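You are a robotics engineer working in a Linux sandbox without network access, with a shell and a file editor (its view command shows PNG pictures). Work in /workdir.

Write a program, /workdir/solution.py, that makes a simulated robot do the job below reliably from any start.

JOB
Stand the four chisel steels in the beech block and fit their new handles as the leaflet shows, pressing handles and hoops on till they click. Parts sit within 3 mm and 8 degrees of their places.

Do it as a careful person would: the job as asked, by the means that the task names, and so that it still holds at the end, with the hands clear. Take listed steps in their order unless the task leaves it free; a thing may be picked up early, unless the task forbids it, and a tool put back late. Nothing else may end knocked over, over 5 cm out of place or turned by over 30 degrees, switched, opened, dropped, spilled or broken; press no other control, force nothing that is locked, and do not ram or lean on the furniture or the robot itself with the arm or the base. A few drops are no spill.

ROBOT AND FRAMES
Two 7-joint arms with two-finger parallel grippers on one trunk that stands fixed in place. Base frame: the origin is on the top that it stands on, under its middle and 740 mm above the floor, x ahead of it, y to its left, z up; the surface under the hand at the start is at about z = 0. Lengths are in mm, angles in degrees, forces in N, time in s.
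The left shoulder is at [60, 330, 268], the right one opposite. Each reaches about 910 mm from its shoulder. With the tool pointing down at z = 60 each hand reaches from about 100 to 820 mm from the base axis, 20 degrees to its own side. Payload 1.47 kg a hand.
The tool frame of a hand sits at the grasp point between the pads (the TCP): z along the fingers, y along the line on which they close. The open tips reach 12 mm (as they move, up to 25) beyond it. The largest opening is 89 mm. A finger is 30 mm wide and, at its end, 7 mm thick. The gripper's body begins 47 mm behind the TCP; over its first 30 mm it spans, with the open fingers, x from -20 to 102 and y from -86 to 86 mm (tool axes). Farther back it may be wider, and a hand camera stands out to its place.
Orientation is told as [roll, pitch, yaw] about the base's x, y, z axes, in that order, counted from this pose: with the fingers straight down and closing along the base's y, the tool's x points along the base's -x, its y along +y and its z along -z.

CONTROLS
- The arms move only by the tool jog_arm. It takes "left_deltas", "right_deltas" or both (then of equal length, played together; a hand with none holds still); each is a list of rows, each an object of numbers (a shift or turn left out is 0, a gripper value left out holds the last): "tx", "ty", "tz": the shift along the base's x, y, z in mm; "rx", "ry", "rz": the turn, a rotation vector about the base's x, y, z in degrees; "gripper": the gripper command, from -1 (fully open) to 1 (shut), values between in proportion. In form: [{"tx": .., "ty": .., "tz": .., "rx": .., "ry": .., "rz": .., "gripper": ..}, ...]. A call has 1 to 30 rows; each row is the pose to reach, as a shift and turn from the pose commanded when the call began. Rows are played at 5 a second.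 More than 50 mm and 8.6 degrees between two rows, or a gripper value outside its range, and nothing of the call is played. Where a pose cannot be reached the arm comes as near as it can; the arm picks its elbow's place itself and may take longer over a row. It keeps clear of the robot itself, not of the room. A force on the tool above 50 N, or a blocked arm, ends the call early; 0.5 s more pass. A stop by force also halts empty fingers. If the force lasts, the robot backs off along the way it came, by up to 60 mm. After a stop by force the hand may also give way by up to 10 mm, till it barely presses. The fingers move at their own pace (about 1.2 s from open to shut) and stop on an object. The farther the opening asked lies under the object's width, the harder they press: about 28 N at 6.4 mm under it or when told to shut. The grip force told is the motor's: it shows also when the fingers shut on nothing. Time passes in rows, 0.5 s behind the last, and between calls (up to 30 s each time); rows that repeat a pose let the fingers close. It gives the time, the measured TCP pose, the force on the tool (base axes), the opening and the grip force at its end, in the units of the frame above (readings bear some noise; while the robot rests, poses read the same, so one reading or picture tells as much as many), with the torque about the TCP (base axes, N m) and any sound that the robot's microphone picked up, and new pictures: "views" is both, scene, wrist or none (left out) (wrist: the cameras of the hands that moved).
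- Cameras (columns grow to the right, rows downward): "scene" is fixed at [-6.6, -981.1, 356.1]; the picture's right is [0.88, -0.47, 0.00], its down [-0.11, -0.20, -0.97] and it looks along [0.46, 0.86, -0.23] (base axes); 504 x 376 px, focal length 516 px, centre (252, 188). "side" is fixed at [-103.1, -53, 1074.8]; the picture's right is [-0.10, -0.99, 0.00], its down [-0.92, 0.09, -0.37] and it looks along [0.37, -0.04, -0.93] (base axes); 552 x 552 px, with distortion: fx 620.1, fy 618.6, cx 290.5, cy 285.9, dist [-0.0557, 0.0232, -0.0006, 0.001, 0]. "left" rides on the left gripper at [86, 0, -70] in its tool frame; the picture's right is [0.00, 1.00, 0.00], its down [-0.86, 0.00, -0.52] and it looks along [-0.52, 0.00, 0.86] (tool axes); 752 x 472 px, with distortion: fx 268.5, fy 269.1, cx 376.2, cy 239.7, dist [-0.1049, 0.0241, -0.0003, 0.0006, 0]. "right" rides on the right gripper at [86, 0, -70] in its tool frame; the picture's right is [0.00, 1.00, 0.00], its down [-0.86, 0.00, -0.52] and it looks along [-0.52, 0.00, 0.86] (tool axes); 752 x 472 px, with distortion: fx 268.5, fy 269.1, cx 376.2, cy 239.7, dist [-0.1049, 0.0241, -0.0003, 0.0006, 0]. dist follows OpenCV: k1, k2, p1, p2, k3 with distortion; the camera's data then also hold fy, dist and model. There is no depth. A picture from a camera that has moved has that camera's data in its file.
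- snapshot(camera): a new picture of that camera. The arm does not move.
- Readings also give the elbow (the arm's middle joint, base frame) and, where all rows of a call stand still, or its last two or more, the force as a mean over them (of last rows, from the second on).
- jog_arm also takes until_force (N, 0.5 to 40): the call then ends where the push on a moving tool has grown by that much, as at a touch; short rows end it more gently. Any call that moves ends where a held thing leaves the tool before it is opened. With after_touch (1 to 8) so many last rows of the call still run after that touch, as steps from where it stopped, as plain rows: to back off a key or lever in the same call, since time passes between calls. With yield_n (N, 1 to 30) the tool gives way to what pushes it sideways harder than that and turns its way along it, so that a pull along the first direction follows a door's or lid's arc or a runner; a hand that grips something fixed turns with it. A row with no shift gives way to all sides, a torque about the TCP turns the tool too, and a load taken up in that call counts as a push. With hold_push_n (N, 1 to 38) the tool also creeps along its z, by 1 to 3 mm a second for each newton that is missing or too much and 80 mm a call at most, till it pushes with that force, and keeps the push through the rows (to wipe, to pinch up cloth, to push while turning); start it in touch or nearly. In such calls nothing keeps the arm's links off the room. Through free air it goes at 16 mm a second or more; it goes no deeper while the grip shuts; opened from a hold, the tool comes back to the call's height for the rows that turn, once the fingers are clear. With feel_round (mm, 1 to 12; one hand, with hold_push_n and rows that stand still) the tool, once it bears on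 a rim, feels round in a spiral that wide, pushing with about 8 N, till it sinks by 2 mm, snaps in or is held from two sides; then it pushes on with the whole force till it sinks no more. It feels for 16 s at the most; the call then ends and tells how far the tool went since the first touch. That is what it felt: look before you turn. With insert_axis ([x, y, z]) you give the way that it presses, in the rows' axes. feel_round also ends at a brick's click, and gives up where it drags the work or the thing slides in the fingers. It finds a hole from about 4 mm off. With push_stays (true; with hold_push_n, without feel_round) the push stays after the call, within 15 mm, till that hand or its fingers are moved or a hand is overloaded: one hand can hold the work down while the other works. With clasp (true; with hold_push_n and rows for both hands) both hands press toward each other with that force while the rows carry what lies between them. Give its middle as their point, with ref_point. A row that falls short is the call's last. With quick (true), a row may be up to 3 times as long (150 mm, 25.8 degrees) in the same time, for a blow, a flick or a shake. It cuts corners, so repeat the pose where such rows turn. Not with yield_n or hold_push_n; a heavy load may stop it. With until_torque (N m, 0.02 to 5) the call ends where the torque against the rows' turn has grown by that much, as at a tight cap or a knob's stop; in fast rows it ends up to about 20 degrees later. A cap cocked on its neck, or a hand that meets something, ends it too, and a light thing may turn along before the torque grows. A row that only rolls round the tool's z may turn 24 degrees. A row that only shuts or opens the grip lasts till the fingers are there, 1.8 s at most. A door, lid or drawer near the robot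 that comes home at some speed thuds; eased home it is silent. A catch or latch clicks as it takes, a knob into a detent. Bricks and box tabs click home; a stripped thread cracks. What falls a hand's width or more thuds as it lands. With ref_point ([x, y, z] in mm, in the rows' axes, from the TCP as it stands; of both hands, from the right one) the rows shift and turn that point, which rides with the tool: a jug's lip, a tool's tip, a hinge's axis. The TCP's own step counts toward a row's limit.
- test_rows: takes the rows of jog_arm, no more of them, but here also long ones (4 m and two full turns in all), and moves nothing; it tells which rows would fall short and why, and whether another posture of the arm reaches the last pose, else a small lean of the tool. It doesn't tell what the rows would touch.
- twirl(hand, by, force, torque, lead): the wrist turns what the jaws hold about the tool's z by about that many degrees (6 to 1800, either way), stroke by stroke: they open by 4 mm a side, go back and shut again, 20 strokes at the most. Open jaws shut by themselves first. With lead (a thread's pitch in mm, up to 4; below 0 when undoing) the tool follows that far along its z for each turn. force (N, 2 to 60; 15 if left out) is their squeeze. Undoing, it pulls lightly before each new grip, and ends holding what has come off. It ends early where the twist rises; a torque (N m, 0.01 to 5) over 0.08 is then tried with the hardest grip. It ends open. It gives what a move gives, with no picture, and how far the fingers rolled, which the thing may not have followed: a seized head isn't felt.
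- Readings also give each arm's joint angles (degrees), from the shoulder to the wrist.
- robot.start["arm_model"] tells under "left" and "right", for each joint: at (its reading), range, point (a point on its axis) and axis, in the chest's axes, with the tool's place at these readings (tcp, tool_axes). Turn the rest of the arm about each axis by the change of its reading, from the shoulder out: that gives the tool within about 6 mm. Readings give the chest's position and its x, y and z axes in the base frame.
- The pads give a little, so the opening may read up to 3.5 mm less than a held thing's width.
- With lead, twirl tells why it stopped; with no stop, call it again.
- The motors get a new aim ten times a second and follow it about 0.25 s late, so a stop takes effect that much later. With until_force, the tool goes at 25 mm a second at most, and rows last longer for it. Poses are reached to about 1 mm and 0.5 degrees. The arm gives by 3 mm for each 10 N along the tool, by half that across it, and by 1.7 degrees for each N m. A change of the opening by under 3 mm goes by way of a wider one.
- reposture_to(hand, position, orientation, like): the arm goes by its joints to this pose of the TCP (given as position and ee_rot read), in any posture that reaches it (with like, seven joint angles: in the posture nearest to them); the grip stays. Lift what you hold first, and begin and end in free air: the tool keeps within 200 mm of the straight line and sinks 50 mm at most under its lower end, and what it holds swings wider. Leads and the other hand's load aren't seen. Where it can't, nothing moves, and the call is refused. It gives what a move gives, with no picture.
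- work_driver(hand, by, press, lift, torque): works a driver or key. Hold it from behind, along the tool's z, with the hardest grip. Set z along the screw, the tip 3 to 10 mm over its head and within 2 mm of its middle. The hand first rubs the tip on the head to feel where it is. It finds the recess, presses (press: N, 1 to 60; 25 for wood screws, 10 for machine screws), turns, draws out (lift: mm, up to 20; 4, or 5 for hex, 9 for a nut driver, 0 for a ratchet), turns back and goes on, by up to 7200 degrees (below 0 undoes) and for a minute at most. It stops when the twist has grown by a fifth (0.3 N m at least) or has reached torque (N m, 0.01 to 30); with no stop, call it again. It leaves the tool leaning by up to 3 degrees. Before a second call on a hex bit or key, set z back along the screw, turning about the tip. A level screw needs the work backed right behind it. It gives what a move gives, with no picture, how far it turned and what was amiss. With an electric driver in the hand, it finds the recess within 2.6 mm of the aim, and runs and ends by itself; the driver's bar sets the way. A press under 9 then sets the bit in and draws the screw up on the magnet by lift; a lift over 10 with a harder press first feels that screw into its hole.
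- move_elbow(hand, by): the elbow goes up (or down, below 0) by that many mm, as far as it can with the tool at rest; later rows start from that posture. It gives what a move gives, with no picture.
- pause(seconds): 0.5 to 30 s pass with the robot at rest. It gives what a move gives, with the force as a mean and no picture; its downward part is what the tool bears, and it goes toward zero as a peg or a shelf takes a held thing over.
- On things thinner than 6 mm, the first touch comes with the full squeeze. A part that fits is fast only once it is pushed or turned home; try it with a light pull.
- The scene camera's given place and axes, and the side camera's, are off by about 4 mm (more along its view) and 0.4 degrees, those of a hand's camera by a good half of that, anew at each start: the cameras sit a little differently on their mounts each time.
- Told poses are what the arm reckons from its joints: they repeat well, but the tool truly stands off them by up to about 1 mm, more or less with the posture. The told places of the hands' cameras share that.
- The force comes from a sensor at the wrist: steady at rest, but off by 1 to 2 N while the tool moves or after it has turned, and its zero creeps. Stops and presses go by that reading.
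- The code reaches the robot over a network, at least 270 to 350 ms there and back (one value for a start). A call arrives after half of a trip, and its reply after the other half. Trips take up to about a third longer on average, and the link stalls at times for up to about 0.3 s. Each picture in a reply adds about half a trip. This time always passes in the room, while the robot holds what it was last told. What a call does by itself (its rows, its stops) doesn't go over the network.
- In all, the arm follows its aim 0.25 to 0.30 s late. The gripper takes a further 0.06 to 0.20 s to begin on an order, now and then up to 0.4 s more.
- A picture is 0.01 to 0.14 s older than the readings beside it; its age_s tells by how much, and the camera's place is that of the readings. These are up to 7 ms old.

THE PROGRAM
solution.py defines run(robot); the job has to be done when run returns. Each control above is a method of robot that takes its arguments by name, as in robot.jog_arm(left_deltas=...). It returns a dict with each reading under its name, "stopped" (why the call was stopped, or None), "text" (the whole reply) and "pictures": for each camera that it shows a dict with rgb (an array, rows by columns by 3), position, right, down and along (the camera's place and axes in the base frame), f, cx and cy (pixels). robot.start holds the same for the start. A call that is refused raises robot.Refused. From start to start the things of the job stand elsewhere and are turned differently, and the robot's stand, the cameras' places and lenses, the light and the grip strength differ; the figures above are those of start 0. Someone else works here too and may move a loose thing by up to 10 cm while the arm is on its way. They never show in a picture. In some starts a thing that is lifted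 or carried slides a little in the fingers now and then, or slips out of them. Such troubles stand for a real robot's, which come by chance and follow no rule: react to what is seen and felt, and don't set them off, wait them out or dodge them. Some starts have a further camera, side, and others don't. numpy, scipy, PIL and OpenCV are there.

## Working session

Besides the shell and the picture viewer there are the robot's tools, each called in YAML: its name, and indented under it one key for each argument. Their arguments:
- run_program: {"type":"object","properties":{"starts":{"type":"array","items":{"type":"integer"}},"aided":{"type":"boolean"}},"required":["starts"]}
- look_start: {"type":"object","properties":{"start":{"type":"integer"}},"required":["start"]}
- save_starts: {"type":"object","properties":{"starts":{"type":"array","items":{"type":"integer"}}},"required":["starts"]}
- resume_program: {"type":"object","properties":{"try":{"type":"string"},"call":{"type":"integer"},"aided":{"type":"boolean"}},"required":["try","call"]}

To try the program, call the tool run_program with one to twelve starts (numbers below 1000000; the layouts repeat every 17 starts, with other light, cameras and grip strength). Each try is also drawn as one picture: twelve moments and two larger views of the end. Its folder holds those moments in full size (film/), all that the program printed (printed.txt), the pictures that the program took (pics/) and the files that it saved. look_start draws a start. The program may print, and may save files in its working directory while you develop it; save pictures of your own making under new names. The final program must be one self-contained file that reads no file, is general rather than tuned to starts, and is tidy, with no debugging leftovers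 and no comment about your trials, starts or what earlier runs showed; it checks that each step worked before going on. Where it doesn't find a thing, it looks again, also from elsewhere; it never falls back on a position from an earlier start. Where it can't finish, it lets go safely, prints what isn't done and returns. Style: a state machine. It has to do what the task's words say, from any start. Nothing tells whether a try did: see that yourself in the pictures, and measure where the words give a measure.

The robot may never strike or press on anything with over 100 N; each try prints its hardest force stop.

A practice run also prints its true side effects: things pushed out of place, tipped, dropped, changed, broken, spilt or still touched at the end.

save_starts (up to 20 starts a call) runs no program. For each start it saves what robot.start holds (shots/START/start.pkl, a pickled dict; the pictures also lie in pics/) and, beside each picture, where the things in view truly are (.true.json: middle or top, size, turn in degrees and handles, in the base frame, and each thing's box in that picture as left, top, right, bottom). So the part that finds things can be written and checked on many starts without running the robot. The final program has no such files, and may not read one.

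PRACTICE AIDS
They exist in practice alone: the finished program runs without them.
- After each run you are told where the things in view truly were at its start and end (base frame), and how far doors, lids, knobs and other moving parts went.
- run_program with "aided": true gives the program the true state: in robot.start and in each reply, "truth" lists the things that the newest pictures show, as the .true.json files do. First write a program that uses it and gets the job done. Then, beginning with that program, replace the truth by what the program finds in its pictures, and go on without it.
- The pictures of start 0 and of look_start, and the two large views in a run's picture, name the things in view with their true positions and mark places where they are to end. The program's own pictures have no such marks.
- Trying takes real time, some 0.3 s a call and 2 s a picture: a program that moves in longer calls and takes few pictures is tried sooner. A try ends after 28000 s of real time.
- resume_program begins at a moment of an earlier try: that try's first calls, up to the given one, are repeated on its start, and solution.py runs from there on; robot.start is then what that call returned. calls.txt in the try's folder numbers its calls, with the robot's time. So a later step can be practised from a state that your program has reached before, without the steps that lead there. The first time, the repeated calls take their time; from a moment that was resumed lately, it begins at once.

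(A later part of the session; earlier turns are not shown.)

run_program:
  starts: [0,1,3,5,6,13,16,19]
  aided: true

```text
start 0: the program ran to its end; ended at 4724 s after 1518 calls; force stops 0; side effects: none; picture: runs/016_start0/film.png
truly, at the start (base frame, mm): narrow chisel steel middle [469.0, 135.0, 88.0], turned -90.0 degrees; brass ferrule middle [468.0, 275.0, 20.0], turned -151.0 degrees; medium chisel steel middle [389.0, 215.0, 88.0], turned -90.0 degrees; brass ferrule middle [503.0, 96.0, 20.0], turned 45.0 degrees; wide chisel steel middle [469.0, 215.0, 88.0], turned -90.0 degrees; brass ferrule middle [233.0, -12.0, 20.0], turned -133.0 degrees; broadest chisel steel middle [483.0, 26.0, 19.0], turned -176.0 degrees; brass ferrule middle [166.0, 217.0, 8.0], turned -59.0 degrees; ash handle middle [351.0, -335.0, 69.0], turned -56.0 degrees; steel hoop middle [434.0, -87.0, 18.0], turned -14.0 degrees; boxwood handle middle [482.0, -314.0, 69.0], turned 111.0 degrees; steel hoop middle [523.0, -434.0, 14.0], turned -63.0 degrees; stained handle middle [158.0, -248.0, 15.0], turned -92.0 degrees; steel hoop middle [323.0, -442.0, 18.0], turned -139.0 degrees; walnut handle middle [259.0, -429.0, 69.0], turned 76.0 degrees; steel hoop middle [243.0, -140.0, 18.0], turned 48.0 degrees
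truly, at the end (base frame, mm): narrow chisel steel middle [334.0, 17.0, 100.0], turned -90.0 degrees; brass ferrule middle [332.0, 16.0, 148.0], turned 164.0 degrees; medium chisel steel middle [335.0, -61.0, 100.0], turned -88.0 degrees; brass ferrule middle [335.0, -61.0, 148.0], turned 31.0 degrees; wide chisel steel middle [336.0, -139.0, 100.0], turned -89.0 degrees; brass ferrule middle [336.0, -138.0, 148.0], turned -163.0 degrees; broadest chisel steel middle [335.0, -217.0, 100.0], turned -92.0 degrees; brass ferrule middle [166.0, 217.0, 8.0], turned -59.0 degrees; ash handle middle [351.0, -335.0, 69.0], turned -56.0 degrees; steel hoop middle [434.0, -87.0, 18.0], turned -14.0 degrees; boxwood handle middle [482.0, -314.0, 69.0], turned 111.0 degrees; steel hoop middle [523.0, -434.0, 14.0], turned -63.0 degrees; stained handle middle [158.0, -248.0, 15.0], turned -92.0 degrees; steel hoop middle [323.0, -442.0, 18.0], turned -139.0 degrees; walnut handle middle [259.0, -429.0, 69.0], turned 76.0 degrees; steel hoop middle [243.0, -140.0, 18.0], turned 48.0 degrees
roach: the right arm fell short of its goal
#257 approach: the right arm fell short of its goal
#285 approach: the right arm fell short of its goal
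#315 approach: the right arm fell short of its goal
#344 approach: the right arm fell short of its goal
#370 approach: the right arm fell short of its goal
#398 approach: the right arm fell short of its goal
#427 approach: the right arm fell short of its goal
#457 approach: the right arm fell short of its goal
#486 approach: the right arm fell short of its goal
#515 approach: the right arm fell short of its goal
#545 approach: the right arm fell short of its goal
#575 approach: the right arm fell short of its goal
#605 approach: the right arm fell short of its goal
#634 approach: the right arm fell short of its goal
#663 approach: the right arm fell short of its goal
#694 approach: the right arm fell short of its goal
#721 approach: the right arm fell short of its goal
#750 approach: the right arm fell short of its goal
#780 approach: the right arm fell short of its goal
#811 approach: the right arm fell short of its goal
#841 approach: the right arm fell short of its goal
#870 approach: the right arm fell short of its goal
#899 approach: the right arm fell short of its goal
#931 approach: the right arm fell short of its goal
#959 approach: the right arm fell short of its goal
#988 approach: the right arm fell short of its goal
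#1018 approach: the right arm fell short of its goal
#1048 approach: the right arm fell short of its goal
#1078 approach: the right arm fell short of its goal
#1107 approach: the right arm fell short of its goal
#1136 approach: the right arm fell short of its goal
#1166 approach: the right arm fell short of its goal
#1195 approach: the right arm fell short of its goal
#1224 approach: the right arm fell short of its goal
#1253 approach: the right arm fell short of its goal
#1282 approach: the right arm fell short of its goal
#1314 approach: the right arm fell short of its goal
#1341 approach: the right arm fell short of its goal
#1366 approach: the right arm fell short of its goal
#1395 approach: the right arm fell short of its goal
#1427 approach: the right arm fell short of its goal
#1457 approach: the right arm fell short of its goal
#1486 approach: the right arm fell short of its goal
#1515 approach: the right arm fell short of its goal
#1518 Not done: handle in slot 1, hoop in slot 1, handle in slot 2, hoop in slot 2, handle in slot 3, hoop in slot 3
calls 1518 t 4724 cpu 145 MB 242

start 1: the program ran to its end; ended at 5071 s after 1572 calls; force stops 2, the hardest at 50 N; side effects: none; picture: runs/016_start1/film.png
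truly, at the start (base frame, mm): narrow chisel steel middle [419.0, 385.0, 88.0], turned -90.0 degrees; brass ferrule middle [314.0, 557.0, 8.0], turned -158.0 degrees; medium chisel steel middle [339.0, 465.0, 88.0], turned -90.0 degrees; brass ferrule middle [200.0, 133.0, 20.0], turned 142.0 degrees; wide chisel steel middle [419.0, 465.0, 88.0], turned -90.0 degrees; brass ferrule middle [379.0, 509.0, 20.0], turned -171.0 degrees; broadest chisel steel middle [458.0, 86.0, 19.0], turned -175.0 degrees; brass ferrule middle [397.0, 153.0, 20.0], turned 154.0 degrees; ash handle middle [123.0, -9.0, 57.0], turned 42.0 degrees; steel hoop middle [90.0, -209.0, 6.0], turned 66.0 degrees; boxwood handle middle [515.0, -101.0, 57.0], turned 74.0 degrees; steel hoop middle [410.0, 57.0, 18.0], turned 85.0 degrees; stained handle middle [459.0, -139.0, 69.0], turned -158.0 degrees; steel hoop middle [172.0, 219.0, 18.0], turned -173.0 degrees; walnut handle middle [382.0, -140.0, 69.0], turned 137.0 degrees; steel hoop middle [364.0, 84.0, 18.0], turned -26.0 degrees
truly, at the end (base frame, mm): narrow chisel steel middle [286.0, 267.0, 100.0], turned -90.0 degrees; brass ferrule middle [287.0, 33.0, 148.0], turned 117.0 degrees; medium chisel steel middle [285.0, 189.0, 100.0], turned -90.0 degrees; brass ferrule middle [287.0, 189.0, 148.0], turned 148.0 degrees; wide chisel steel middle [285.0, 111.0, 100.0], turned -90.0 degrees; brass ferrule middle [287.0, 111.0, 148.0], turned 101.0 degrees; broadest chisel steel middle [285.0, 33.0, 100.0], turned -90.0 degrees; brass ferrule middle [288.0, 267.0, 148.0], turned 169.0 degrees; ash handle middle [289.0, 267.0, 199.0], turned 42.0 degrees; steel hoop middle [90.0, -209.0, 6.0], turned 66.0 degrees; boxwood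 handle middle [288.0, 189.0, 199.0], turned 87.0 degrees; steel hoop middle [290.0, 189.0, 249.0], turned 84.0 degrees; stained handle middle [288.0, 111.0, 199.0], turned -128.0 degrees; steel hoop middle [172.0, 219.0, 18.0], turned -173.0 degrees; walnut handle middle [288.0, 33.0, 199.0], turned 152.0 degrees; steel hoop middle [290.0, 267.0, 249.0], turned 5.0 degrees
goal
#349 approach: the right arm fell short of its goal
#378 approach: the right arm fell short of its goal
#406 approach: the left arm fell short of its goal
#434 approach: the left arm fell short of its goal
#461 approach: the right arm fell short of its goal
#490 approach: the right arm fell short of its goal
#518 approach: the left arm fell short of its goal
#546 approach: the left arm fell short of its goal
#575 approach: the right arm fell short of its goal
#604 approach: the right arm fell short of its goal
#632 approach: the left arm fell short of its goal
#660 approach: the left arm fell short of its goal
#689 approach: the right arm fell short of its goal
#718 approach: the right arm fell short of its goal
#745 approach: the left arm fell short of its goal
#773 approach: the left arm fell short of its goal
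#801 approach: the right arm fell short of its goal
#830 approach: the right arm fell short of its goal
#859 approach: the left arm fell short of its goal
#888 approach: the left arm fell short of its goal
#916 approach: the right arm fell short of its goal
#945 approach: the right arm fell short of its goal
#973 approach: the left arm fell short of its goal
#1002 approach: the left arm fell short of its goal
#1031 approach: the right arm fell short of its goal
#1058 approach: the right arm fell short of its goal
#1085 approach: the left arm fell short of its goal
#1113 approach: the left arm fell short of its goal
#1142 approach: the right arm was stopped: stopped in row 28 (right hand): the force on the tool passed its limit at
#1171 approach: the right arm fell short of its goal
#1198 approach: the left arm fell short of its goal
#1227 approach: the left arm fell short of its goal
#1256 approach: the right arm fell short of its goal
#1285 approach: the right arm fell short of its goal
#1313 approach: the left arm fell short of its goal
#1341 approach: the left arm fell short of its goal
#1371 approach: the right arm fell short of its goal
#1399 approach: the right arm fell short of its goal
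#1426 approach: the left arm fell short of its goal
#1455 approach: the left arm fell short of its goal
#1485 approach: the right arm fell short of its goal
#1514 approach: the right arm was stopped: stopped in row 28 (right hand): the force on the tool passed its limit at
#1542 approach: the left arm fell short of its goal
#1570 approach: the left arm fell short of its goal
#1572 Not done: hoop in slot 3, hoop in slot 4
calls 1572 t 5071 cpu 132 MB 238

start 3: the program ran to its end; ended at 4622 s after 1484 calls; force stops 0; side effects: none; picture: runs/016_start3/film.png
truly, at the start (base frame, mm): narrow chisel steel middle [469.0, 235.0, 88.0], turned -90.0 degrees; brass ferrule middle [526.0, 243.0, 14.0], turned -76.0 degrees; medium chisel steel middle [389.0, 315.0, 88.0], turned -90.0 degrees; brass ferrule middle [217.0, 329.0, 20.0], turned 4.0 degrees; wide chisel steel middle [469.0, 315.0, 88.0], turned -90.0 degrees; brass ferrule middle [427.0, 365.0, 20.0], turned 178.0 degrees; broadest chisel steel middle [249.0, 96.0, 20.0], turned -148.0 degrees; brass ferrule middle [491.0, 109.0, 20.0], turned 115.0 degrees; ash handle middle [443.0, -261.0, 69.0], turned -43.0 degrees; steel hoop middle [251.0, -444.0, 6.0], turned 114.0 degrees; boxwood handle middle [218.0, -109.0, 69.0], turned -164.0 degrees; steel hoop middle [398.0, -429.0, 6.0], turned 4.0 degrees; stained handle middle [293.0, -238.0, 69.0], turned -29.0 degrees; steel hoop middle [461.0, -85.0, 18.0], turned 143.0 degrees; walnut handle middle [472.0, -371.0, 69.0], turned -118.0 degrees; steel hoop middle [463.0, -142.0, 18.0], turned 94.0 degrees
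truly, at the end (base frame, mm): narrow chisel steel middle [335.0, 117.0, 100.0], turned -89.0 degrees; brass ferrule middle [526.0, 243.0, 14.0], turned -76.0 degrees; medium chisel steel middle [335.0, 39.0, 100.0], turned -87.0 degrees; brass ferrule middle [217.0, 329.0, 20.0], turned 4.0 degrees; wide chisel steel middle [335.0, -38.0, 100.0], turned -88.0 degrees; brass ferrule middle [427.0, 365.0, 20.0], turned 178.0 degrees; broadest chisel steel middle [249.0, 96.0, 20.0], turned -148.0 degrees; brass ferrule middle [491.0, 109.0, 20.0], turned 115.0 degrees; ash handle middle [443.0, -261.0, 69.0], turned -43.0 degrees; steel hoop middle [251.0, -444.0, 6.0], turned 114.0 degrees; boxwood handle middle [218.0, -109.0, 69.0], turned -164.0 degrees; steel hoop middle [398.0, -429.0, 6.0], turned 4.0 degrees; stained handle middle [293.0, -238.0, 69.0], turned -29.0 degrees; steel hoop middle [461.0, -85.0, 18.0], turned 143.0 degrees; walnut handle middle [472.0, -371.0, 69.0], turned -118.0 degrees; steel hoop middle [463.0, -142.0, 18.0], turned 94.0 degrees
 its goal
#218 take: the fingers met something on the way down
#251 approach: the right arm fell short of its goal
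#280 approach: the right arm fell short of its goal
#314 take: the fingers met something on the way down
#334 survey: the right arm fell short of its goal
#368 take: the fingers met something on the way down
#401 approach: the right arm fell short of its goal
#421 survey: the right arm fell short of its goal
#451 approach: the right arm fell short of its goal
#488 take: the fingers met something on the way down
#508 survey: the right arm fell short of its goal
#537 approach: the right arm fell short of its goal
#557 survey: the right arm fell short of its goal
#588 approach: the right arm fell short of its goal
#627 take: the fingers met something on the way down
#647 survey: the right arm fell short of its goal
#681 take: the fingers met something on the way down
#717 take: the fingers met something on the way down
#739 survey: the right arm fell short of its goal
#773 take: the fingers met something on the way down
#793 survey: the right arm fell short of its goal
#824 approach: the right arm fell short of its goal
#859 approach: the right arm fell short of its goal
#879 survey: the right arm fell short of its goal
#913 take: the fingers met something on the way down
#933 survey: the right arm fell short of its goal
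#965 approach: the right arm fell short of its goal
#998 approach: the right arm fell short of its goal
#1018 survey: the right arm fell short of its goal
#1048 approach: the right arm fell short of its goal
#1081 approach: the right arm fell short of its goal
#1101 survey: the right arm fell short of its goal
#1131 approach: the right arm fell short of its goal
#1151 survey: the right arm fell short of its goal
#1185 take: the fingers met something on the way down
#1222 approach: the right arm fell short of its goal
#1243 survey: the right arm fell short of its goal
#1272 approach: the right arm fell short of its goal
#1307 take: the fingers met something on the way down
#1329 survey: the right arm fell short of its goal
#1363 take: the fingers met something on the way down
#1383 survey: the right arm fell short of its goal
#1414 approach: the right arm fell short of its goal
#1453 take: the fingers met something on the way down
#1482 approach: the right arm fell short of its goal
#1484 Not done: ferrule in slot 1, handle in slot 1, hoop in slot 1, ferrule in slot 2, handle in slot 2, hoop in sl
calls 1484 t 4622 cpu 159 MB 262

start 5: the program ran to its end; ended at 2885 s after 929 calls; force stops 0; side effects: none; picture: runs/016_start5/film.png
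truly, at the start (base frame, mm): narrow chisel steel middle [469.0, 135.0, 88.0], turned -90.0 degrees; brass ferrule middle [393.0, 281.0, 20.0], turned 178.0 degrees; medium chisel steel middle [389.0, 215.0, 88.0], turned -90.0 degrees; brass ferrule middle [271.0, 305.0, 12.0], turned -1.0 degrees; wide chisel steel middle [469.0, 215.0, 88.0], turned -90.0 degrees; brass ferrule middle [288.0, 92.0, 20.0], turned 154.0 degrees; broadest chisel steel middle [234.0, -37.0, 16.0], turned -51.0 degrees; brass ferrule middle [171.0, 44.0, 8.0], turned 8.0 degrees; ash handle middle [157.0, -128.0, 15.0], turned 79.0 degrees; steel hoop middle [249.0, -366.0, 18.0], turned 14.0 degrees; boxwood handle middle [424.0, -391.0, 69.0], turned -143.0 degrees; steel hoop middle [152.0, -225.0, 6.0], turned 19.0 degrees; stained handle middle [430.0, -182.0, 69.0], turned 146.0 degrees; steel hoop middle [470.0, -485.0, 18.0], turned -37.0 degrees; walnut handle middle [225.0, -481.0, 69.0], turned -178.0 degrees; steel hoop middle [181.0, -311.0, 6.0], turned 58.0 degrees
truly, at the end (base frame, mm): narrow chisel steel middle [336.0, 17.0, 100.0], turned -90.0 degrees; brass ferrule middle [334.0, -139.0, 148.0], turned 133.0 degrees; medium chisel steel middle [336.0, -61.0, 100.0], turned -88.0 degrees; brass ferrule middle [333.0, -217.0, 134.0], turned 83.0 degrees; wide chisel steel middle [334.0, -139.0, 100.0], turned -89.0 degrees; brass ferrule middle [338.0, 16.0, 148.0], turned 154.0 degrees; broadest chisel steel middle [334.0, -217.0, 100.0], turned -90.0 degrees; brass ferrule middle [337.0, -61.0, 148.0], turned 23.0 degrees; ash handle middle [339.0, 17.0, 199.0], turned 45.0 degrees; steel hoop middle [341.0, 17.0, 249.0], turned 43.0 degrees; boxwood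 handle middle [337.0, -61.0, 200.0], turned -97.0 degrees; steel hoop middle [152.0, -225.0, 6.0], turned 19.0 degrees; stained handle middle [333.0, -139.0, 200.0], turned 161.0 degrees; steel hoop middle [338.0, -61.0, 249.0], turned 23.0 degrees; walnut handle middle [330.0, -217.0, 199.0], turned 180.0 degrees; steel hoop middle [181.0, -311.0, 6.0], turned 58.0 degrees
#39 the 10 mm steel stopped 3 mm short of its seat
#56 the 16 mm steel stopped 39 mm short of its seat
#71 the 22 mm steel stopped 39 mm short of its seat
#139 a ferrule is not where it was
#171 the ferrule stopped 17 mm short of its seat
#176 the ferrule stopped 17 mm short of its seat
#181 the ferrule stopped 16 mm short of its seat
#186 the ferrule stopped 16 mm short of its seat
#191 the ferrule stopped 15 mm short of its seat
#196 the ferrule stopped 16 mm short of its seat
#196 insert: the ferrule won't go on
#202 the ferrule stopped 15 mm short of its seat
#207 the ferrule stopped 15 mm short of its seat
#212 the ferrule stopped 15 mm short of its seat
#218 the ferrule stopped 15 mm short of its seat
#223 the ferrule stopped 15 mm short of its seat
#228 the ferrule stopped 15 mm short of its seat
#228 insert: the ferrule won't go on
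#272 align: the left arm fell short of its goal
#274 carry: the left arm fell short of its goal
#312 carry: the left arm fell short of its goal
#314 carry: the left arm fell short of its goal
#349 carry: the left arm fell short of its goal
#351 carry: the left arm fell short of its goal
#391 the ferrule stopped 19 mm short of its seat
#396 the ferrule stopped 18 mm short of its seat
#451 align: slot 4 doesn't show as it should
#453 align: slot 4 doesn't show as it should
#490 align: slot 4 doesn't show as it should
#492 align: slot 4 doesn't show as it should
#529 align: slot 4 doesn't show as it should
#531 align: slot 4 doesn't show as it should
#567 align: slot 4 doesn't show as it should
#569 align: slot 4 doesn't show as it should
#602 align: slot 4 doesn't show as it should
#604 align: slot 4 doesn't show as it should
#642 align: slot 4 doesn't show as it should
#644 align: slot 4 doesn't show as it should
#646 carry: the right arm fell short of its goal
#648 carry: the right arm fell short of its goal
#681 align: slot 4 doesn't show as it should
#683 align: slot 4 doesn't show as it should
#718 align: slot 4 doesn't show as it should
#720 align: slot 4 doesn't show as it should
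#755 align: slot 4 doesn't show as it should
#757 align: slot 4 doesn't show as it should
#792 align: slot 4 doesn't show as it should
#794 align: slot 4 doesn't show as it should
#861 approach: the left arm fell short of its goal
#887 approach: the left arm fell short of its goal
#926 approach: the left arm fell short of its goal
#929 Not done: hoop in slot 3, hoop in slot 4
calls 929 t 2885 cpu 113 MB 239

start 6: the program ran to its end; ended at 4778 s after 1382 calls; force stops 0; side effects: none; picture: runs/016_start6/film.png
truly, at the start (base frame, mm): narrow chisel steel middle [469.0, 235.0, 88.0], turned -90.0 degrees; brass ferrule middle [263.0, 346.0, 20.0], turned 100.0 degrees; medium chisel steel middle [389.0, 315.0, 88.0], turned -90.0 degrees; brass ferrule middle [251.0, -27.0, 20.0], turned -47.0 degrees; wide chisel steel middle [469.0, 315.0, 88.0], turned -90.0 degrees; brass ferrule middle [242.0, 198.0, 20.0], turned -90.0 degrees; broadest chisel steel middle [217.0, 154.0, 15.0], turned -123.0 degrees; brass ferrule middle [422.0, 13.0, 20.0], turned -170.0 degrees; ash handle middle [534.0, -252.0, 57.0], turned -85.0 degrees; steel hoop middle [471.0, -340.0, 18.0], turned -104.0 degrees; boxwood handle middle [496.0, -133.0, 69.0], turned -96.0 degrees; steel hoop middle [182.0, -341.0, 6.0], turned -85.0 degrees; stained handle middle [171.0, -171.0, 57.0], turned 102.0 degrees; steel hoop middle [244.0, -96.0, 18.0], turned -145.0 degrees; walnut handle middle [433.0, -47.0, 69.0], turned 2.0 degrees; steel hoop middle [371.0, -220.0, 18.0], turned -156.0 degrees
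truly, at the end (base frame, mm): narrow chisel steel middle [336.0, 117.0, 100.0], turned -87.0 degrees; brass ferrule middle [263.0, 346.0, 20.0], turned 100.0 degrees; medium chisel steel middle [335.0, 39.0, 100.0], turned -88.0 degrees; brass ferrule middle [251.0, -27.0, 20.0], turned -47.0 degrees; wide chisel steel middle [334.0, -39.0, 100.0], turned -89.0 degrees; brass ferrule middle [242.0, 198.0, 20.0], turned -90.0 degrees; broadest chisel steel middle [217.0, 154.0, 15.0], turned -123.0 degrees; brass ferrule middle [422.0, 13.0, 20.0], turned -170.0 degrees; ash handle middle [534.0, -252.0, 57.0], turned -85.0 degrees; steel hoop middle [471.0, -340.0, 18.0], turned -104.0 degrees; boxwood handle middle [496.0, -133.0, 69.0], turned -96.0 degrees; steel hoop middle [182.0, -341.0, 6.0], turned -85.0 degrees; stained handle middle [171.0, -171.0, 57.0], turned 102.0 degrees; steel hoop middle [244.0, -96.0, 18.0], turned -145.0 degrees; walnut handle middle [433.0, -47.0, 69.0], turned 2.0 degrees; steel hoop middle [371.0, -220.0, 18.0], turned -156.0 degrees
approach: the right arm fell short of its goal
#232 approach: the right arm fell short of its goal
#258 approach: the right arm fell short of its goal
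#284 approach: the right arm fell short of its goal
#311 approach: the right arm fell short of its goal
#337 approach: the right arm fell short of its goal
#364 approach: the right arm fell short of its goal
#391 approach: the right arm fell short of its goal
#415 approach: the right arm fell short of its goal
#442 approach: the right arm fell short of its goal
#467 approach: the right arm fell short of its goal
#493 approach: the right arm fell short of its goal
#520 approach: the right arm fell short of its goal
#547 approach: the right arm fell short of its goal
#578 approach: the right arm fell short of its goal
#604 approach: the right arm fell short of its goal
#629 approach: the right arm fell short of its goal
#655 approach: the right arm fell short of its goal
#682 approach: the right arm fell short of its goal
#709 approach: the right arm fell short of its goal
#736 approach: the right arm fell short of its goal
#761 approach: the right arm fell short of its goal
#790 approach: the right arm fell short of its goal
#816 approach: the right arm fell short of its goal
#844 approach: the right arm fell short of its goal
#871 approach: the right arm fell short of its goal
#898 approach: the right arm fell short of its goal
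#925 approach: the right arm fell short of its goal
#952 approach: the right arm fell short of its goal
#978 approach: the right arm fell short of its goal
#1005 approach: the right arm fell short of its goal
#1030 approach: the right arm fell short of its goal
#1056 approach: the right arm fell short of its goal
#1083 approach: the right arm fell short of its goal
#1109 approach: the right arm fell short of its goal
#1137 approach: the right arm fell short of its goal
#1163 approach: the right arm fell short of its goal
#1189 approach: the right arm fell short of its goal
#1216 approach: the right arm fell short of its goal
#1244 approach: the right arm fell short of its goal
#1271 approach: the right arm fell short of its goal
#1298 approach: the right arm fell short of its goal
#1324 approach: the right arm fell short of its goal
#1354 approach: the right arm fell short of its goal
#1380 approach: the right arm fell short of its goal
#1382 Not done: ferrule in slot 1, handle in slot 1, hoop in slot 1, ferrule in slot 2, handle in slot 2, hoop in sl
calls 1382 t 4778 cpu 202 MB 220

start 13: the program ran to its end; ended at 4982 s after 1524 calls; force stops 0; side effects: none; picture: runs/016_start13/film.png
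truly, at the start (base frame, mm): narrow chisel steel middle [469.0, 335.0, 88.0], turned -90.0 degrees; brass ferrule middle [185.0, 388.0, 8.0], turned -116.0 degrees; medium chisel steel middle [389.0, 415.0, 88.0], turned -90.0 degrees; brass ferrule middle [285.0, 447.0, 20.0], turned -110.0 degrees; wide chisel steel middle [469.0, 415.0, 88.0], turned -90.0 degrees; brass ferrule middle [205.0, 118.0, 14.0], turned -52.0 degrees; broadest chisel steel middle [487.0, 29.0, 19.0], turned -27.0 degrees; brass ferrule middle [445.0, 112.0, 20.0], turned 49.0 degrees; ash handle middle [510.0, -61.0, 69.0], turned 7.0 degrees; steel hoop middle [223.0, -293.0, 14.0], turned 100.0 degrees; boxwood handle middle [187.0, -103.0, 57.0], turned -29.0 degrees; steel hoop middle [485.0, -242.0, 18.0], turned -1.0 degrees; stained handle middle [175.0, 82.0, 19.0], turned -67.0 degrees; steel hoop middle [330.0, -255.0, 18.0], turned -171.0 degrees; walnut handle middle [324.0, -311.0, 57.0], turned 14.0 degrees; steel hoop middle [237.0, -20.0, 18.0], turned -26.0 degrees
truly, at the end (base frame, mm): narrow chisel steel middle [334.0, 217.0, 100.0], turned -92.0 degrees; brass ferrule middle [185.0, 388.0, 8.0], turned -116.0 degrees; medium chisel steel middle [334.0, 139.0, 100.0], turned -90.0 degrees; brass ferrule middle [334.0, 217.0, 148.0], turned -155.0 degrees; wide chisel steel middle [336.0, 62.0, 100.0], turned -90.0 degrees; brass ferrule middle [338.0, 61.0, 148.0], turned -64.0 degrees; broadest chisel steel middle [334.0, -17.0, 100.0], turned -90.0 degrees; brass ferrule middle [333.0, 138.0, 148.0], turned 53.0 degrees; ash handle middle [510.0, -61.0, 69.0], turned 7.0 degrees; steel hoop middle [222.0, -293.0, 14.0], turned 100.0 degrees; boxwood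 handle middle [187.0, -103.0, 57.0], turned -29.0 degrees; steel hoop middle [485.0, -242.0, 18.0], turned -1.0 degrees; stained handle middle [458.0, 81.0, 27.0], turned -167.0 degrees; steel hoop middle [330.0, -255.0, 18.0], turned -171.0 degrees; walnut handle middle [324.0, -311.0, 57.0], turned 14.0 degrees; steel hoop middle [237.0, -20.0, 18.0], turned -26.0 degrees
n
#250 take: the fingers met something on the way down
#279 take: the fingers met something on the way down
#308 take: the fingers met something on the way down
#338 take: the fingers met something on the way down
#366 take: the fingers met something on the way down
#396 take: the fingers met something on the way down
#426 take: the fingers met something on the way down
#456 take: the fingers met something on the way down
#486 take: the fingers met something on the way down
#516 take: the fingers met something on the way down
#546 take: the fingers met something on the way down
#576 take: the fingers met something on the way down
#605 take: the fingers met something on the way down
#632 approach: the right arm fell short of its goal
#661 take: the fingers met something on the way down
#691 take: the fingers met something on the way down
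#723 take: the fingers met something on the way down
#751 take: the fingers met something on the way down
#781 take: the fingers met something on the way down
#811 take: the fingers met something on the way down
#841 take: the fingers met something on the way down
#871 take: the fingers met something on the way down
#901 take: the fingers met something on the way down
#931 take: the fingers met something on the way down
#963 take: the fingers met something on the way down
#991 take: the fingers met something on the way down
#1021 take: the fingers met something on the way down
#1051 take: the fingers met something on the way down
#1080 take: the fingers met something on the way down
#1110 take: the fingers met something on the way down
#1138 take: the fingers met something on the way down
#1164 approach: the right arm fell short of its goal
#1193 take: the fingers met something on the way down
#1221 take: the fingers met something on the way down
#1251 take: the fingers met something on the way down
#1281 take: the fingers met something on the way down
#1311 take: the fingers met something on the way down
#1343 take: the fingers met something on the way down
#1371 take: the fingers met something on the way down
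#1401 take: the fingers met something on the way down
#1431 take: the fingers met something on the way down
#1462 take: the fingers met something on the way down
#1491 take: the fingers met something on the way down
#1521 take: the fingers met something on the way down
#1524 Not done: handle in slot 1, hoop in slot 1, handle in slot 2, hoop in slot 2, handle in slot 3, hoop in slot 3
calls 1524 t 4981 cpu 145 MB 239

start 16: the program ran to its end; ended at 613 s after 257 calls; force stops 0; side effects: none; picture: runs/016_start16/film.png
truly, at the start (base frame, mm): narrow chisel steel middle [419.0, 285.0, 88.0], turned -90.0 degrees; brass ferrule middle [278.0, 430.0, 20.0], turned 158.0 degrees; medium chisel steel middle [339.0, 365.0, 88.0], turned -90.0 degrees; brass ferrule middle [399.0, 161.0, 20.0], turned 119.0 degrees; wide chisel steel middle [419.0, 365.0, 88.0], turned -90.0 degrees; brass ferrule middle [248.0, 324.0, 20.0], turned -38.0 degrees; broadest chisel steel middle [569.0, 433.0, 7.0], turned -52.0 degrees; brass ferrule middle [130.0, 88.0, 8.0], turned -4.0 degrees; ash handle middle [281.0, -196.0, 69.0], turned -175.0 degrees; steel hoop middle [158.0, 2.0, 14.0], turned -103.0 degrees; boxwood handle middle [43.0, -96.0, 15.0], turned 139.0 degrees; steel hoop middle [426.0, -64.0, 18.0], turned 118.0 degrees; stained handle middle [380.0, -332.0, 69.0], turned -33.0 degrees; steel hoop middle [379.0, 115.0, 18.0], turned -19.0 degrees; walnut handle middle [205.0, -323.0, 27.0], turned 96.0 degrees; steel hoop middle [556.0, -208.0, 6.0], turned 122.0 degrees
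truly, at the end (base frame, mm): narrow chisel steel middle [286.0, 167.0, 100.0], turned -90.0 degrees; brass ferrule middle [278.0, 430.0, 20.0], turned 158.0 degrees; medium chisel steel middle [284.0, 89.0, 100.0], turned -90.0 degrees; brass ferrule middle [288.0, 166.0, 148.0], turned 166.0 degrees; wide chisel steel middle [284.0, 11.0, 100.0], turned -89.0 degrees; brass ferrule middle [282.0, 89.0, 148.0], turned -53.0 degrees; broadest chisel steel middle [284.0, -67.0, 100.0], turned 90.0 degrees; brass ferrule middle [130.0, 88.0, 8.0], turned -4.0 degrees; ash handle middle [281.0, -196.0, 69.0], turned -175.0 degrees; steel hoop middle [158.0, 2.0, 14.0], turned -104.0 degrees; boxwood handle middle [43.0, -96.0, 15.0], turned 139.0 degrees; steel hoop middle [426.0, -64.0, 18.0], turned 118.0 degrees; stained handle middle [380.0, -332.0, 69.0], turned -33.0 degrees; steel hoop middle [379.0, 115.0, 18.0], turned -19.0 degrees; walnut handle middle [205.0, -323.0, 27.0], turned 96.0 degrees; steel hoop middle [556.0, -208.0, 6.0], turned 122.0 degrees
oal
#165 survey: the right arm fell short of its goal
#167 survey: the right arm fell short of its goal
#169 survey: the right arm fell short of its goal
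#171 survey: the right arm fell short of its goal
#173 survey: the right arm fell short of its goal
#175 survey: the right arm fell short of its goal
#177 survey: the right arm fell short of its goal
#179 survey: the right arm fell short of its goal
#181 survey: the right arm fell short of its goal
#183 survey: the right arm fell short of its goal
#185 survey: the right arm fell short of its goal
#187 survey: the right arm fell short of its goal
#189 survey: the right arm fell short of its goal
#191 survey: the right arm fell short of its goal
#193 survey: the right arm fell short of its goal
#195 survey: the right arm fell short of its goal
#197 survey: the right arm fell short of its goal
#199 survey: the right arm fell short of its goal
#201 survey: the right arm fell short of its goal
#203 survey: the right arm fell short of its goal
#205 survey: the right arm fell short of its goal
#207 survey: the right arm fell short of its goal
#209 survey: the right arm fell short of its goal
#211 survey: the right arm fell short of its goal
#213 survey: the right arm fell short of its goal
#215 survey: the right arm fell short of its goal
#217 survey: the right arm fell short of its goal
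#219 survey: the right arm fell short of its goal
#221 survey: the right arm fell short of its goal
#223 survey: the right arm fell short of its goal
#225 survey: the right arm fell short of its goal
#227 survey: the right arm fell short of its goal
#229 survey: the right arm fell short of its goal
#231 survey: the right arm fell short of its goal
#233 survey: the right arm fell short of its goal
#235 survey: the right arm fell short of its goal
#237 survey: the right arm fell short of its goal
#239 finish: the right arm fell short of its goal
#241 finish: the right arm fell short of its goal
#243 finish: the right arm fell short of its goal
#245 finish: the right arm fell short of its goal
#247 finish: the right arm fell short of its goal
#249 finish: the right arm fell short of its goal
#251 finish: the right arm fell short of its goal
#253 finish: the right arm fell short of its goal
#255 finish: the right arm fell short of its goal
#257 finish: the right arm fell short of its goal
#257 Not done: handle in slot 1, hoop in slot 1, handle in slot 2, hoop in slot 2, ferrule in slot 3, handle in slo
calls 257 t 613 cpu 54 MB 218

start 19: the program ran to its end; ended at 955 s after 321 calls; force stops 0; side effects: none; picture: runs/016_start19/film.png
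truly, at the start (base frame, mm): narrow chisel steel middle [469.0, 235.0, 88.0], turned -90.0 degrees; brass ferrule middle [423.0, 69.0, 20.0], turned -119.0 degrees; medium chisel steel middle [389.0, 315.0, 88.0], turned -90.0 degrees; brass ferrule middle [462.0, 177.0, 20.0], turned 162.0 degrees; wide chisel steel middle [469.0, 315.0, 88.0], turned -90.0 degrees; brass ferrule middle [562.0, 328.0, 8.0], turned -28.0 degrees; broadest chisel steel middle [506.0, 377.0, 17.0], turned -94.0 degrees; brass ferrule middle [231.0, 63.0, 20.0], turned 144.0 degrees; ash handle middle [458.0, -448.0, 15.0], turned 175.0 degrees; steel hoop middle [414.0, -127.0, 18.0], turned -16.0 degrees; boxwood handle middle [453.0, -257.0, 69.0], turned -126.0 degrees; steel hoop middle [247.0, -43.0, 18.0], turned 125.0 degrees; stained handle middle [565.0, -251.0, 57.0], turned 45.0 degrees; steel hoop middle [522.0, -326.0, 14.0], turned -21.0 degrees; walnut handle middle [375.0, -249.0, 69.0], turned -117.0 degrees; steel hoop middle [208.0, -340.0, 14.0], turned 30.0 degrees
truly, at the end (base frame, mm): narrow chisel steel middle [334.0, 117.0, 100.0], turned -90.0 degrees; brass ferrule middle [332.0, 117.0, 148.0], turned -118.0 degrees; medium chisel steel middle [336.0, 39.0, 100.0], turned -90.0 degrees; brass ferrule middle [337.0, 39.0, 148.0], turned 131.0 degrees; wide chisel steel middle [336.0, -40.0, 100.0], turned -90.0 degrees; brass ferrule middle [337.0, -117.0, 148.0], turned -87.0 degrees; broadest chisel steel middle [336.0, -117.0, 100.0], turned -90.0 degrees; brass ferrule middle [337.0, -40.0, 148.0], turned 143.0 degrees; ash handle middle [331.0, 117.0, 199.0], turned -164.0 degrees; steel hoop middle [339.0, 39.0, 249.0], turned 14.0 degrees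; boxwood handle middle [338.0, 39.0, 200.0], turned -98.0 degrees; steel hoop middle [329.0, 117.0, 249.0], turned 124.0 degrees; stained handle middle [338.0, -40.0, 200.0], turned 90.0 degrees; steel hoop middle [339.0, -39.0, 249.0], turned 76.0 degrees; walnut handle middle [338.0, -117.0, 200.0], turned -87.0 degrees; steel hoop middle [339.0, -117.0, 249.0], turned 39.0 degrees
#39 the 10 mm steel stopped 4 mm short of its seat
#44 the 10 mm steel stopped 3 mm short of its seat
#45 insert: the left arm fell short of its goal
#51 the 10 mm steel stopped 3 mm short of its seat
#54 the 10 mm steel stopped 44 mm short of its seat
#232 the hoop stopped 14 mm short of its seat
#235 the hoop stopped 14 mm short of its seat
#238 the hoop stopped 14 mm short of its seat
#241 the hoop stopped 14 mm short of its seat
#321 All four chisels are fitted.
calls 321 t 955 cpu 80 MB 241
```

```bash
cd /workdir; for s in 0 1 3 5 6 13 16 19; do echo "== $s"; grep -B1 "short of its goal" runs/016_start$s/log.txt | grep -v "^--" | cut -c1-420 | head -4; done
```

```text
== 0
   #79 jog_arm   out of reach, approached as far as the arm can: row 20 (row 20: the arm would meet the other arm; short by 20.0 mm and 4.0 degrees) [ 323.  -209.6  195.8] F [-3.6 -6.4  1.9] w 29.9
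!! carry: the left arm fell short of its goal ('left', [52.5, 23.2, 28.4, 103.0, -62.1, 63.5, -64.9], [323.0, -209.6, 195.8], [-3.6, -6.4, 1.9], ['t: 253.5', 'left_gripper_width: 29.9', 'left_grip_force: 28.1', 'left hand out of reach, approached as far as the arm can: row 20 (row 20: the arm would meet the other arm; short by 20.0 mm and 4.0 degrees)'])
   #81 jog_arm   out of reach, approached as far as the arm can: row 1 (row 1: the arm would meet the other arm; short by 9.0 mm and 1.0 degrees) [ 319.  -213.4  216.7] F [-3.5 -6.2  1.9] w 29.9
!! carry: the left arm fell short of its goal ('left', [53.2, 22.3, 29.0, 101.3, -61.4, 66.1, -67.3], [319.0, -213.4, 216.7], [-3.5, -6.2, 1.9], ['t: 257.8', 'left_gripper_width: 29.9', 'left_grip_force: 27.7', 'left hand out of reach, approached as far as the arm can: row 1 (row 1: the arm would meet the other arm; short by 9.0 mm and 1.0 degrees)'])
== 1
   #154 jog_arm 8  heard: snap [283.1 269.5 217.9] F [ 0.3 -1.2  6.9] w 30.4
!! release: the right arm fell short of its goal ('right', [56.5, 38.3, 21.5, 65.5, -13.4, 79.8, 76.4], [281.7, 269.2, 224.6], [0.0, 0.0, 0.0], ['t: 496.2', 'left_gripper_width: 39.2', 'left_grip_force: 0.1', 'right_gripper_width: 48.0'])
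   #261 jog_arm   out of reach, approached as far as the arm can: row 27 (row 27: the arm would meet the other arm; short by 28.0 mm and 3.0 degrees) [198.5 207.9 221.9] F [ 0.1 -0.4  0.3] w 44.0
!! approach: the right arm fell short of its goal ('right', [45.2, 19.8, 35.4, 96.5, -11.9, 67.5, -78.8], [198.5, 207.9, 221.9], [0.1, -0.4, 0.3], ['t: 809.0', 'left_gripper_width: 88.8', 'left_grip_force: 0.0', 'right_gripper_width: 44.0'])
== 3
   #66 jog_arm   out of reach, approached as far as the arm can: row 26 (row 26: the arm would meet the other arm; short by 26.0 mm and 0.0 degrees) [208.9 152.8 205.4] F [ 3.2 -2.3 -0.7] w 22.9
!! approach: the right arm fell short of its goal ('right', [52.1, 26.9, 38.6, 91.1, -34.6, 91.2, 156.5], [208.9, 152.8, 205.4], [3.2, -2.3, -0.7], ['t: 227.9', 'left_gripper_width: 88.7', 'left_grip_force: 0.0', 'right_gripper_width: 22.9'])
   #95 jog_arm   out of reach, approached as far as the arm can: row 30 (row 30: the arm would meet the other arm; short by 10.0 mm and 0.0 degrees) [208.4 154.4  84.6] F [ 3.  -2.4 -0.5] w 22.3
!! approach: the right arm fell short of its goal ('right', [57.3, 36.0, 30.3, 96.2, -36.5, 78.9, 160.8], [208.4, 154.4, 84.6], [3.0, -2.4, -0.5], ['t: 326.0', 'left_gripper_width: 88.7', 'left_grip_force: 0.0', 'right_gripper_width: 22.3'])
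== 5
   #272 jog_arm   out of reach, approached as far as the arm can: row 1 (row 1: the arm would meet the other arm; short by 7.0 mm and 2.0 degrees) [ 317.1 -226.4  207. ] F [ 0.6 -1.1  1.1] w 23.3
!! align: the left arm fell short of its goal ('left', [53.0, 53.9, 54.3, 65.3, -77.3, 110.8, -50.2], [317.1, -226.4, 207.0], [0.6, -1.1, 1.1], ['t: 826.3', 'left_gripper_width: 23.3', 'left_grip_force: 28.6', 'left hand out of reach, approached as far as the arm can: row 1 (row 1: the arm would meet the other arm; short by 7.0 mm and 2.0 degrees)'])
   #274 jog_arm   out of reach, approached as far as the arm can: row 1 (row 1: the arm would meet the other arm; short by 14.0 mm and 1.0 degrees) [ 314.7 -227.   222.9] F [ 0.9 -0.8  0.8] w 23.3
!! carry: the left arm fell short of its goal ('left', [53.0, 53.3, 56.0, 64.7, -78.4, 112.3, -51.1], [314.7, -227.0, 222.9], [0.9, -0.8, 0.8], ['t: 830.4', 'left_gripper_width: 23.3', 'left_grip_force: 28.3', 'left hand out of reach, approached as far as the arm can: row 1 (row 1: the arm would meet the other arm; short by 14.0 mm and 1.0 degrees)'])
== 6
   #66 jog_arm   out of reach, approached as far as the arm can: row 25 (row 25: the arm would meet the other arm; short by 41.0 mm and 4.0 degrees) [203.7 170.6 211.2] F [ 0.1 -0.5  0.1] w 22.1
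!! approach: the right arm fell short of its goal ('right', [42.0, 12.6, 34.7, 106.7, -7.8, 63.2, -63.4], [203.7, 170.6, 211.2], [0.1, -0.5, 0.1], ['t: 226.9', 'left_gripper_width: 88.3', 'left_grip_force: 0.0', 'right_gripper_width: 22.1'])
   #93 jog_arm   out of reach, approached as far as the arm can: row 24 (row 24: the arm would meet the other arm; short by 19.0 mm and 2.0 degrees) [223.9 161.9 214.8] F [-0.1 -0.3  0. ] w 22.3
!! approach: the right arm fell short of its goal ('right', [44.5, 11.1, 29.0, 107.2, -5.8, 63.1, -64.6], [223.9, 161.9, 214.8], [-0.1, -0.3, 0.0], ['t: 319.9', 'left_gripper_width: 88.3', 'left_grip_force: 0.0', 'right_gripper_width: 22.3'])
== 13
   #632 jog_arm   out of reach, approached as far as the arm can: row 2 (row 2: the arm would meet the other arm; short by 20.0 mm and 1.0 degrees) [198.9 384.4 207.5] F [-0.6  0.2  0.5] w 38.5
!! approach: the right arm fell short of its goal ('right', [64.7, 57.2, 28.1, 40.5, -11.7, 77.1, -52.8], [198.9, 384.4, 207.5], [-0.6, 0.2, 0.5], ['t: 2070.0', 'left_gripper_width: 88.9', 'left_grip_force: 0.1', 'right_gripper_width: 38.5'])
   #1164 jog_arm   out of reach, approached as far as the arm can: row 2 (row 2: the arm would meet the other arm; short by 20.0 mm and 1.0 degrees) [198.6 384.5 206.8] F [0.3 0.2 0.2] w 38.5
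!! approach: the right arm fell short of its goal ('right', [64.0, 56.0, 28.0, 43.1, -11.0, 75.2, -52.9], [198.6, 384.5, 206.8], [0.3, 0.2, 0.2], ['t: 3806.1', 'left_gripper_width: 88.9', 'left_grip_force: 0.1', 'right_gripper_width: 38.5'])
== 16
   #151 jog_arm   out of reach, approached as far as the arm can: row 4 (row 4: the arm would meet the other arm; short by 1.0 mm and 5.0 degrees) [127.5  90.6  56.6] F [2.  0.3 2. ] w 38.9
!! approach: the right arm fell short of its goal ('right', [81.3, 17.1, 3.9, 124.5, -13.3, 52.8, -12.0], [127.5, 90.6, 56.6], [2.0, 0.3, 2.0], ['t: 479.5', 'left_gripper_width: 88.8', 'left_grip_force: 0.1', 'right_gripper_width: 38.9'])
   #153 jog_arm   out of reach, approached as far as the arm can: row 4 (row 4: the arm would meet the other arm; short by 34.0 mm and 0.0 degrees) [127.9  90.2 171.3] F [2.  0.1 2.2] w 38.9
!! survey: the right arm fell short of its goal ('right', [79.9, 5.7, 5.9, 118.5, -10.5, 69.9, -15.9], [127.9, 90.2, 171.3], [2.0, 0.1, 2.2], ['t: 482.8', 'left_gripper_width: 88.8', 'left_grip_force: 0.1', 'right_gripper_width: 38.9'])
== 19
!! the 10 mm steel stopped 3 mm short of its seat
!! insert: the left arm fell short of its goal ('left', [13.5, -26.8, 22.0, 141.7, 10.3, 62.4, 29.4], [335.0, 118.6, 223.7], [0.1, 0.0, -0.8], ['t: 158.0', 'left_gripper_width: 6.8', 'left_grip_force: 20.1', 'right_gripper_width: 88.8'])
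```

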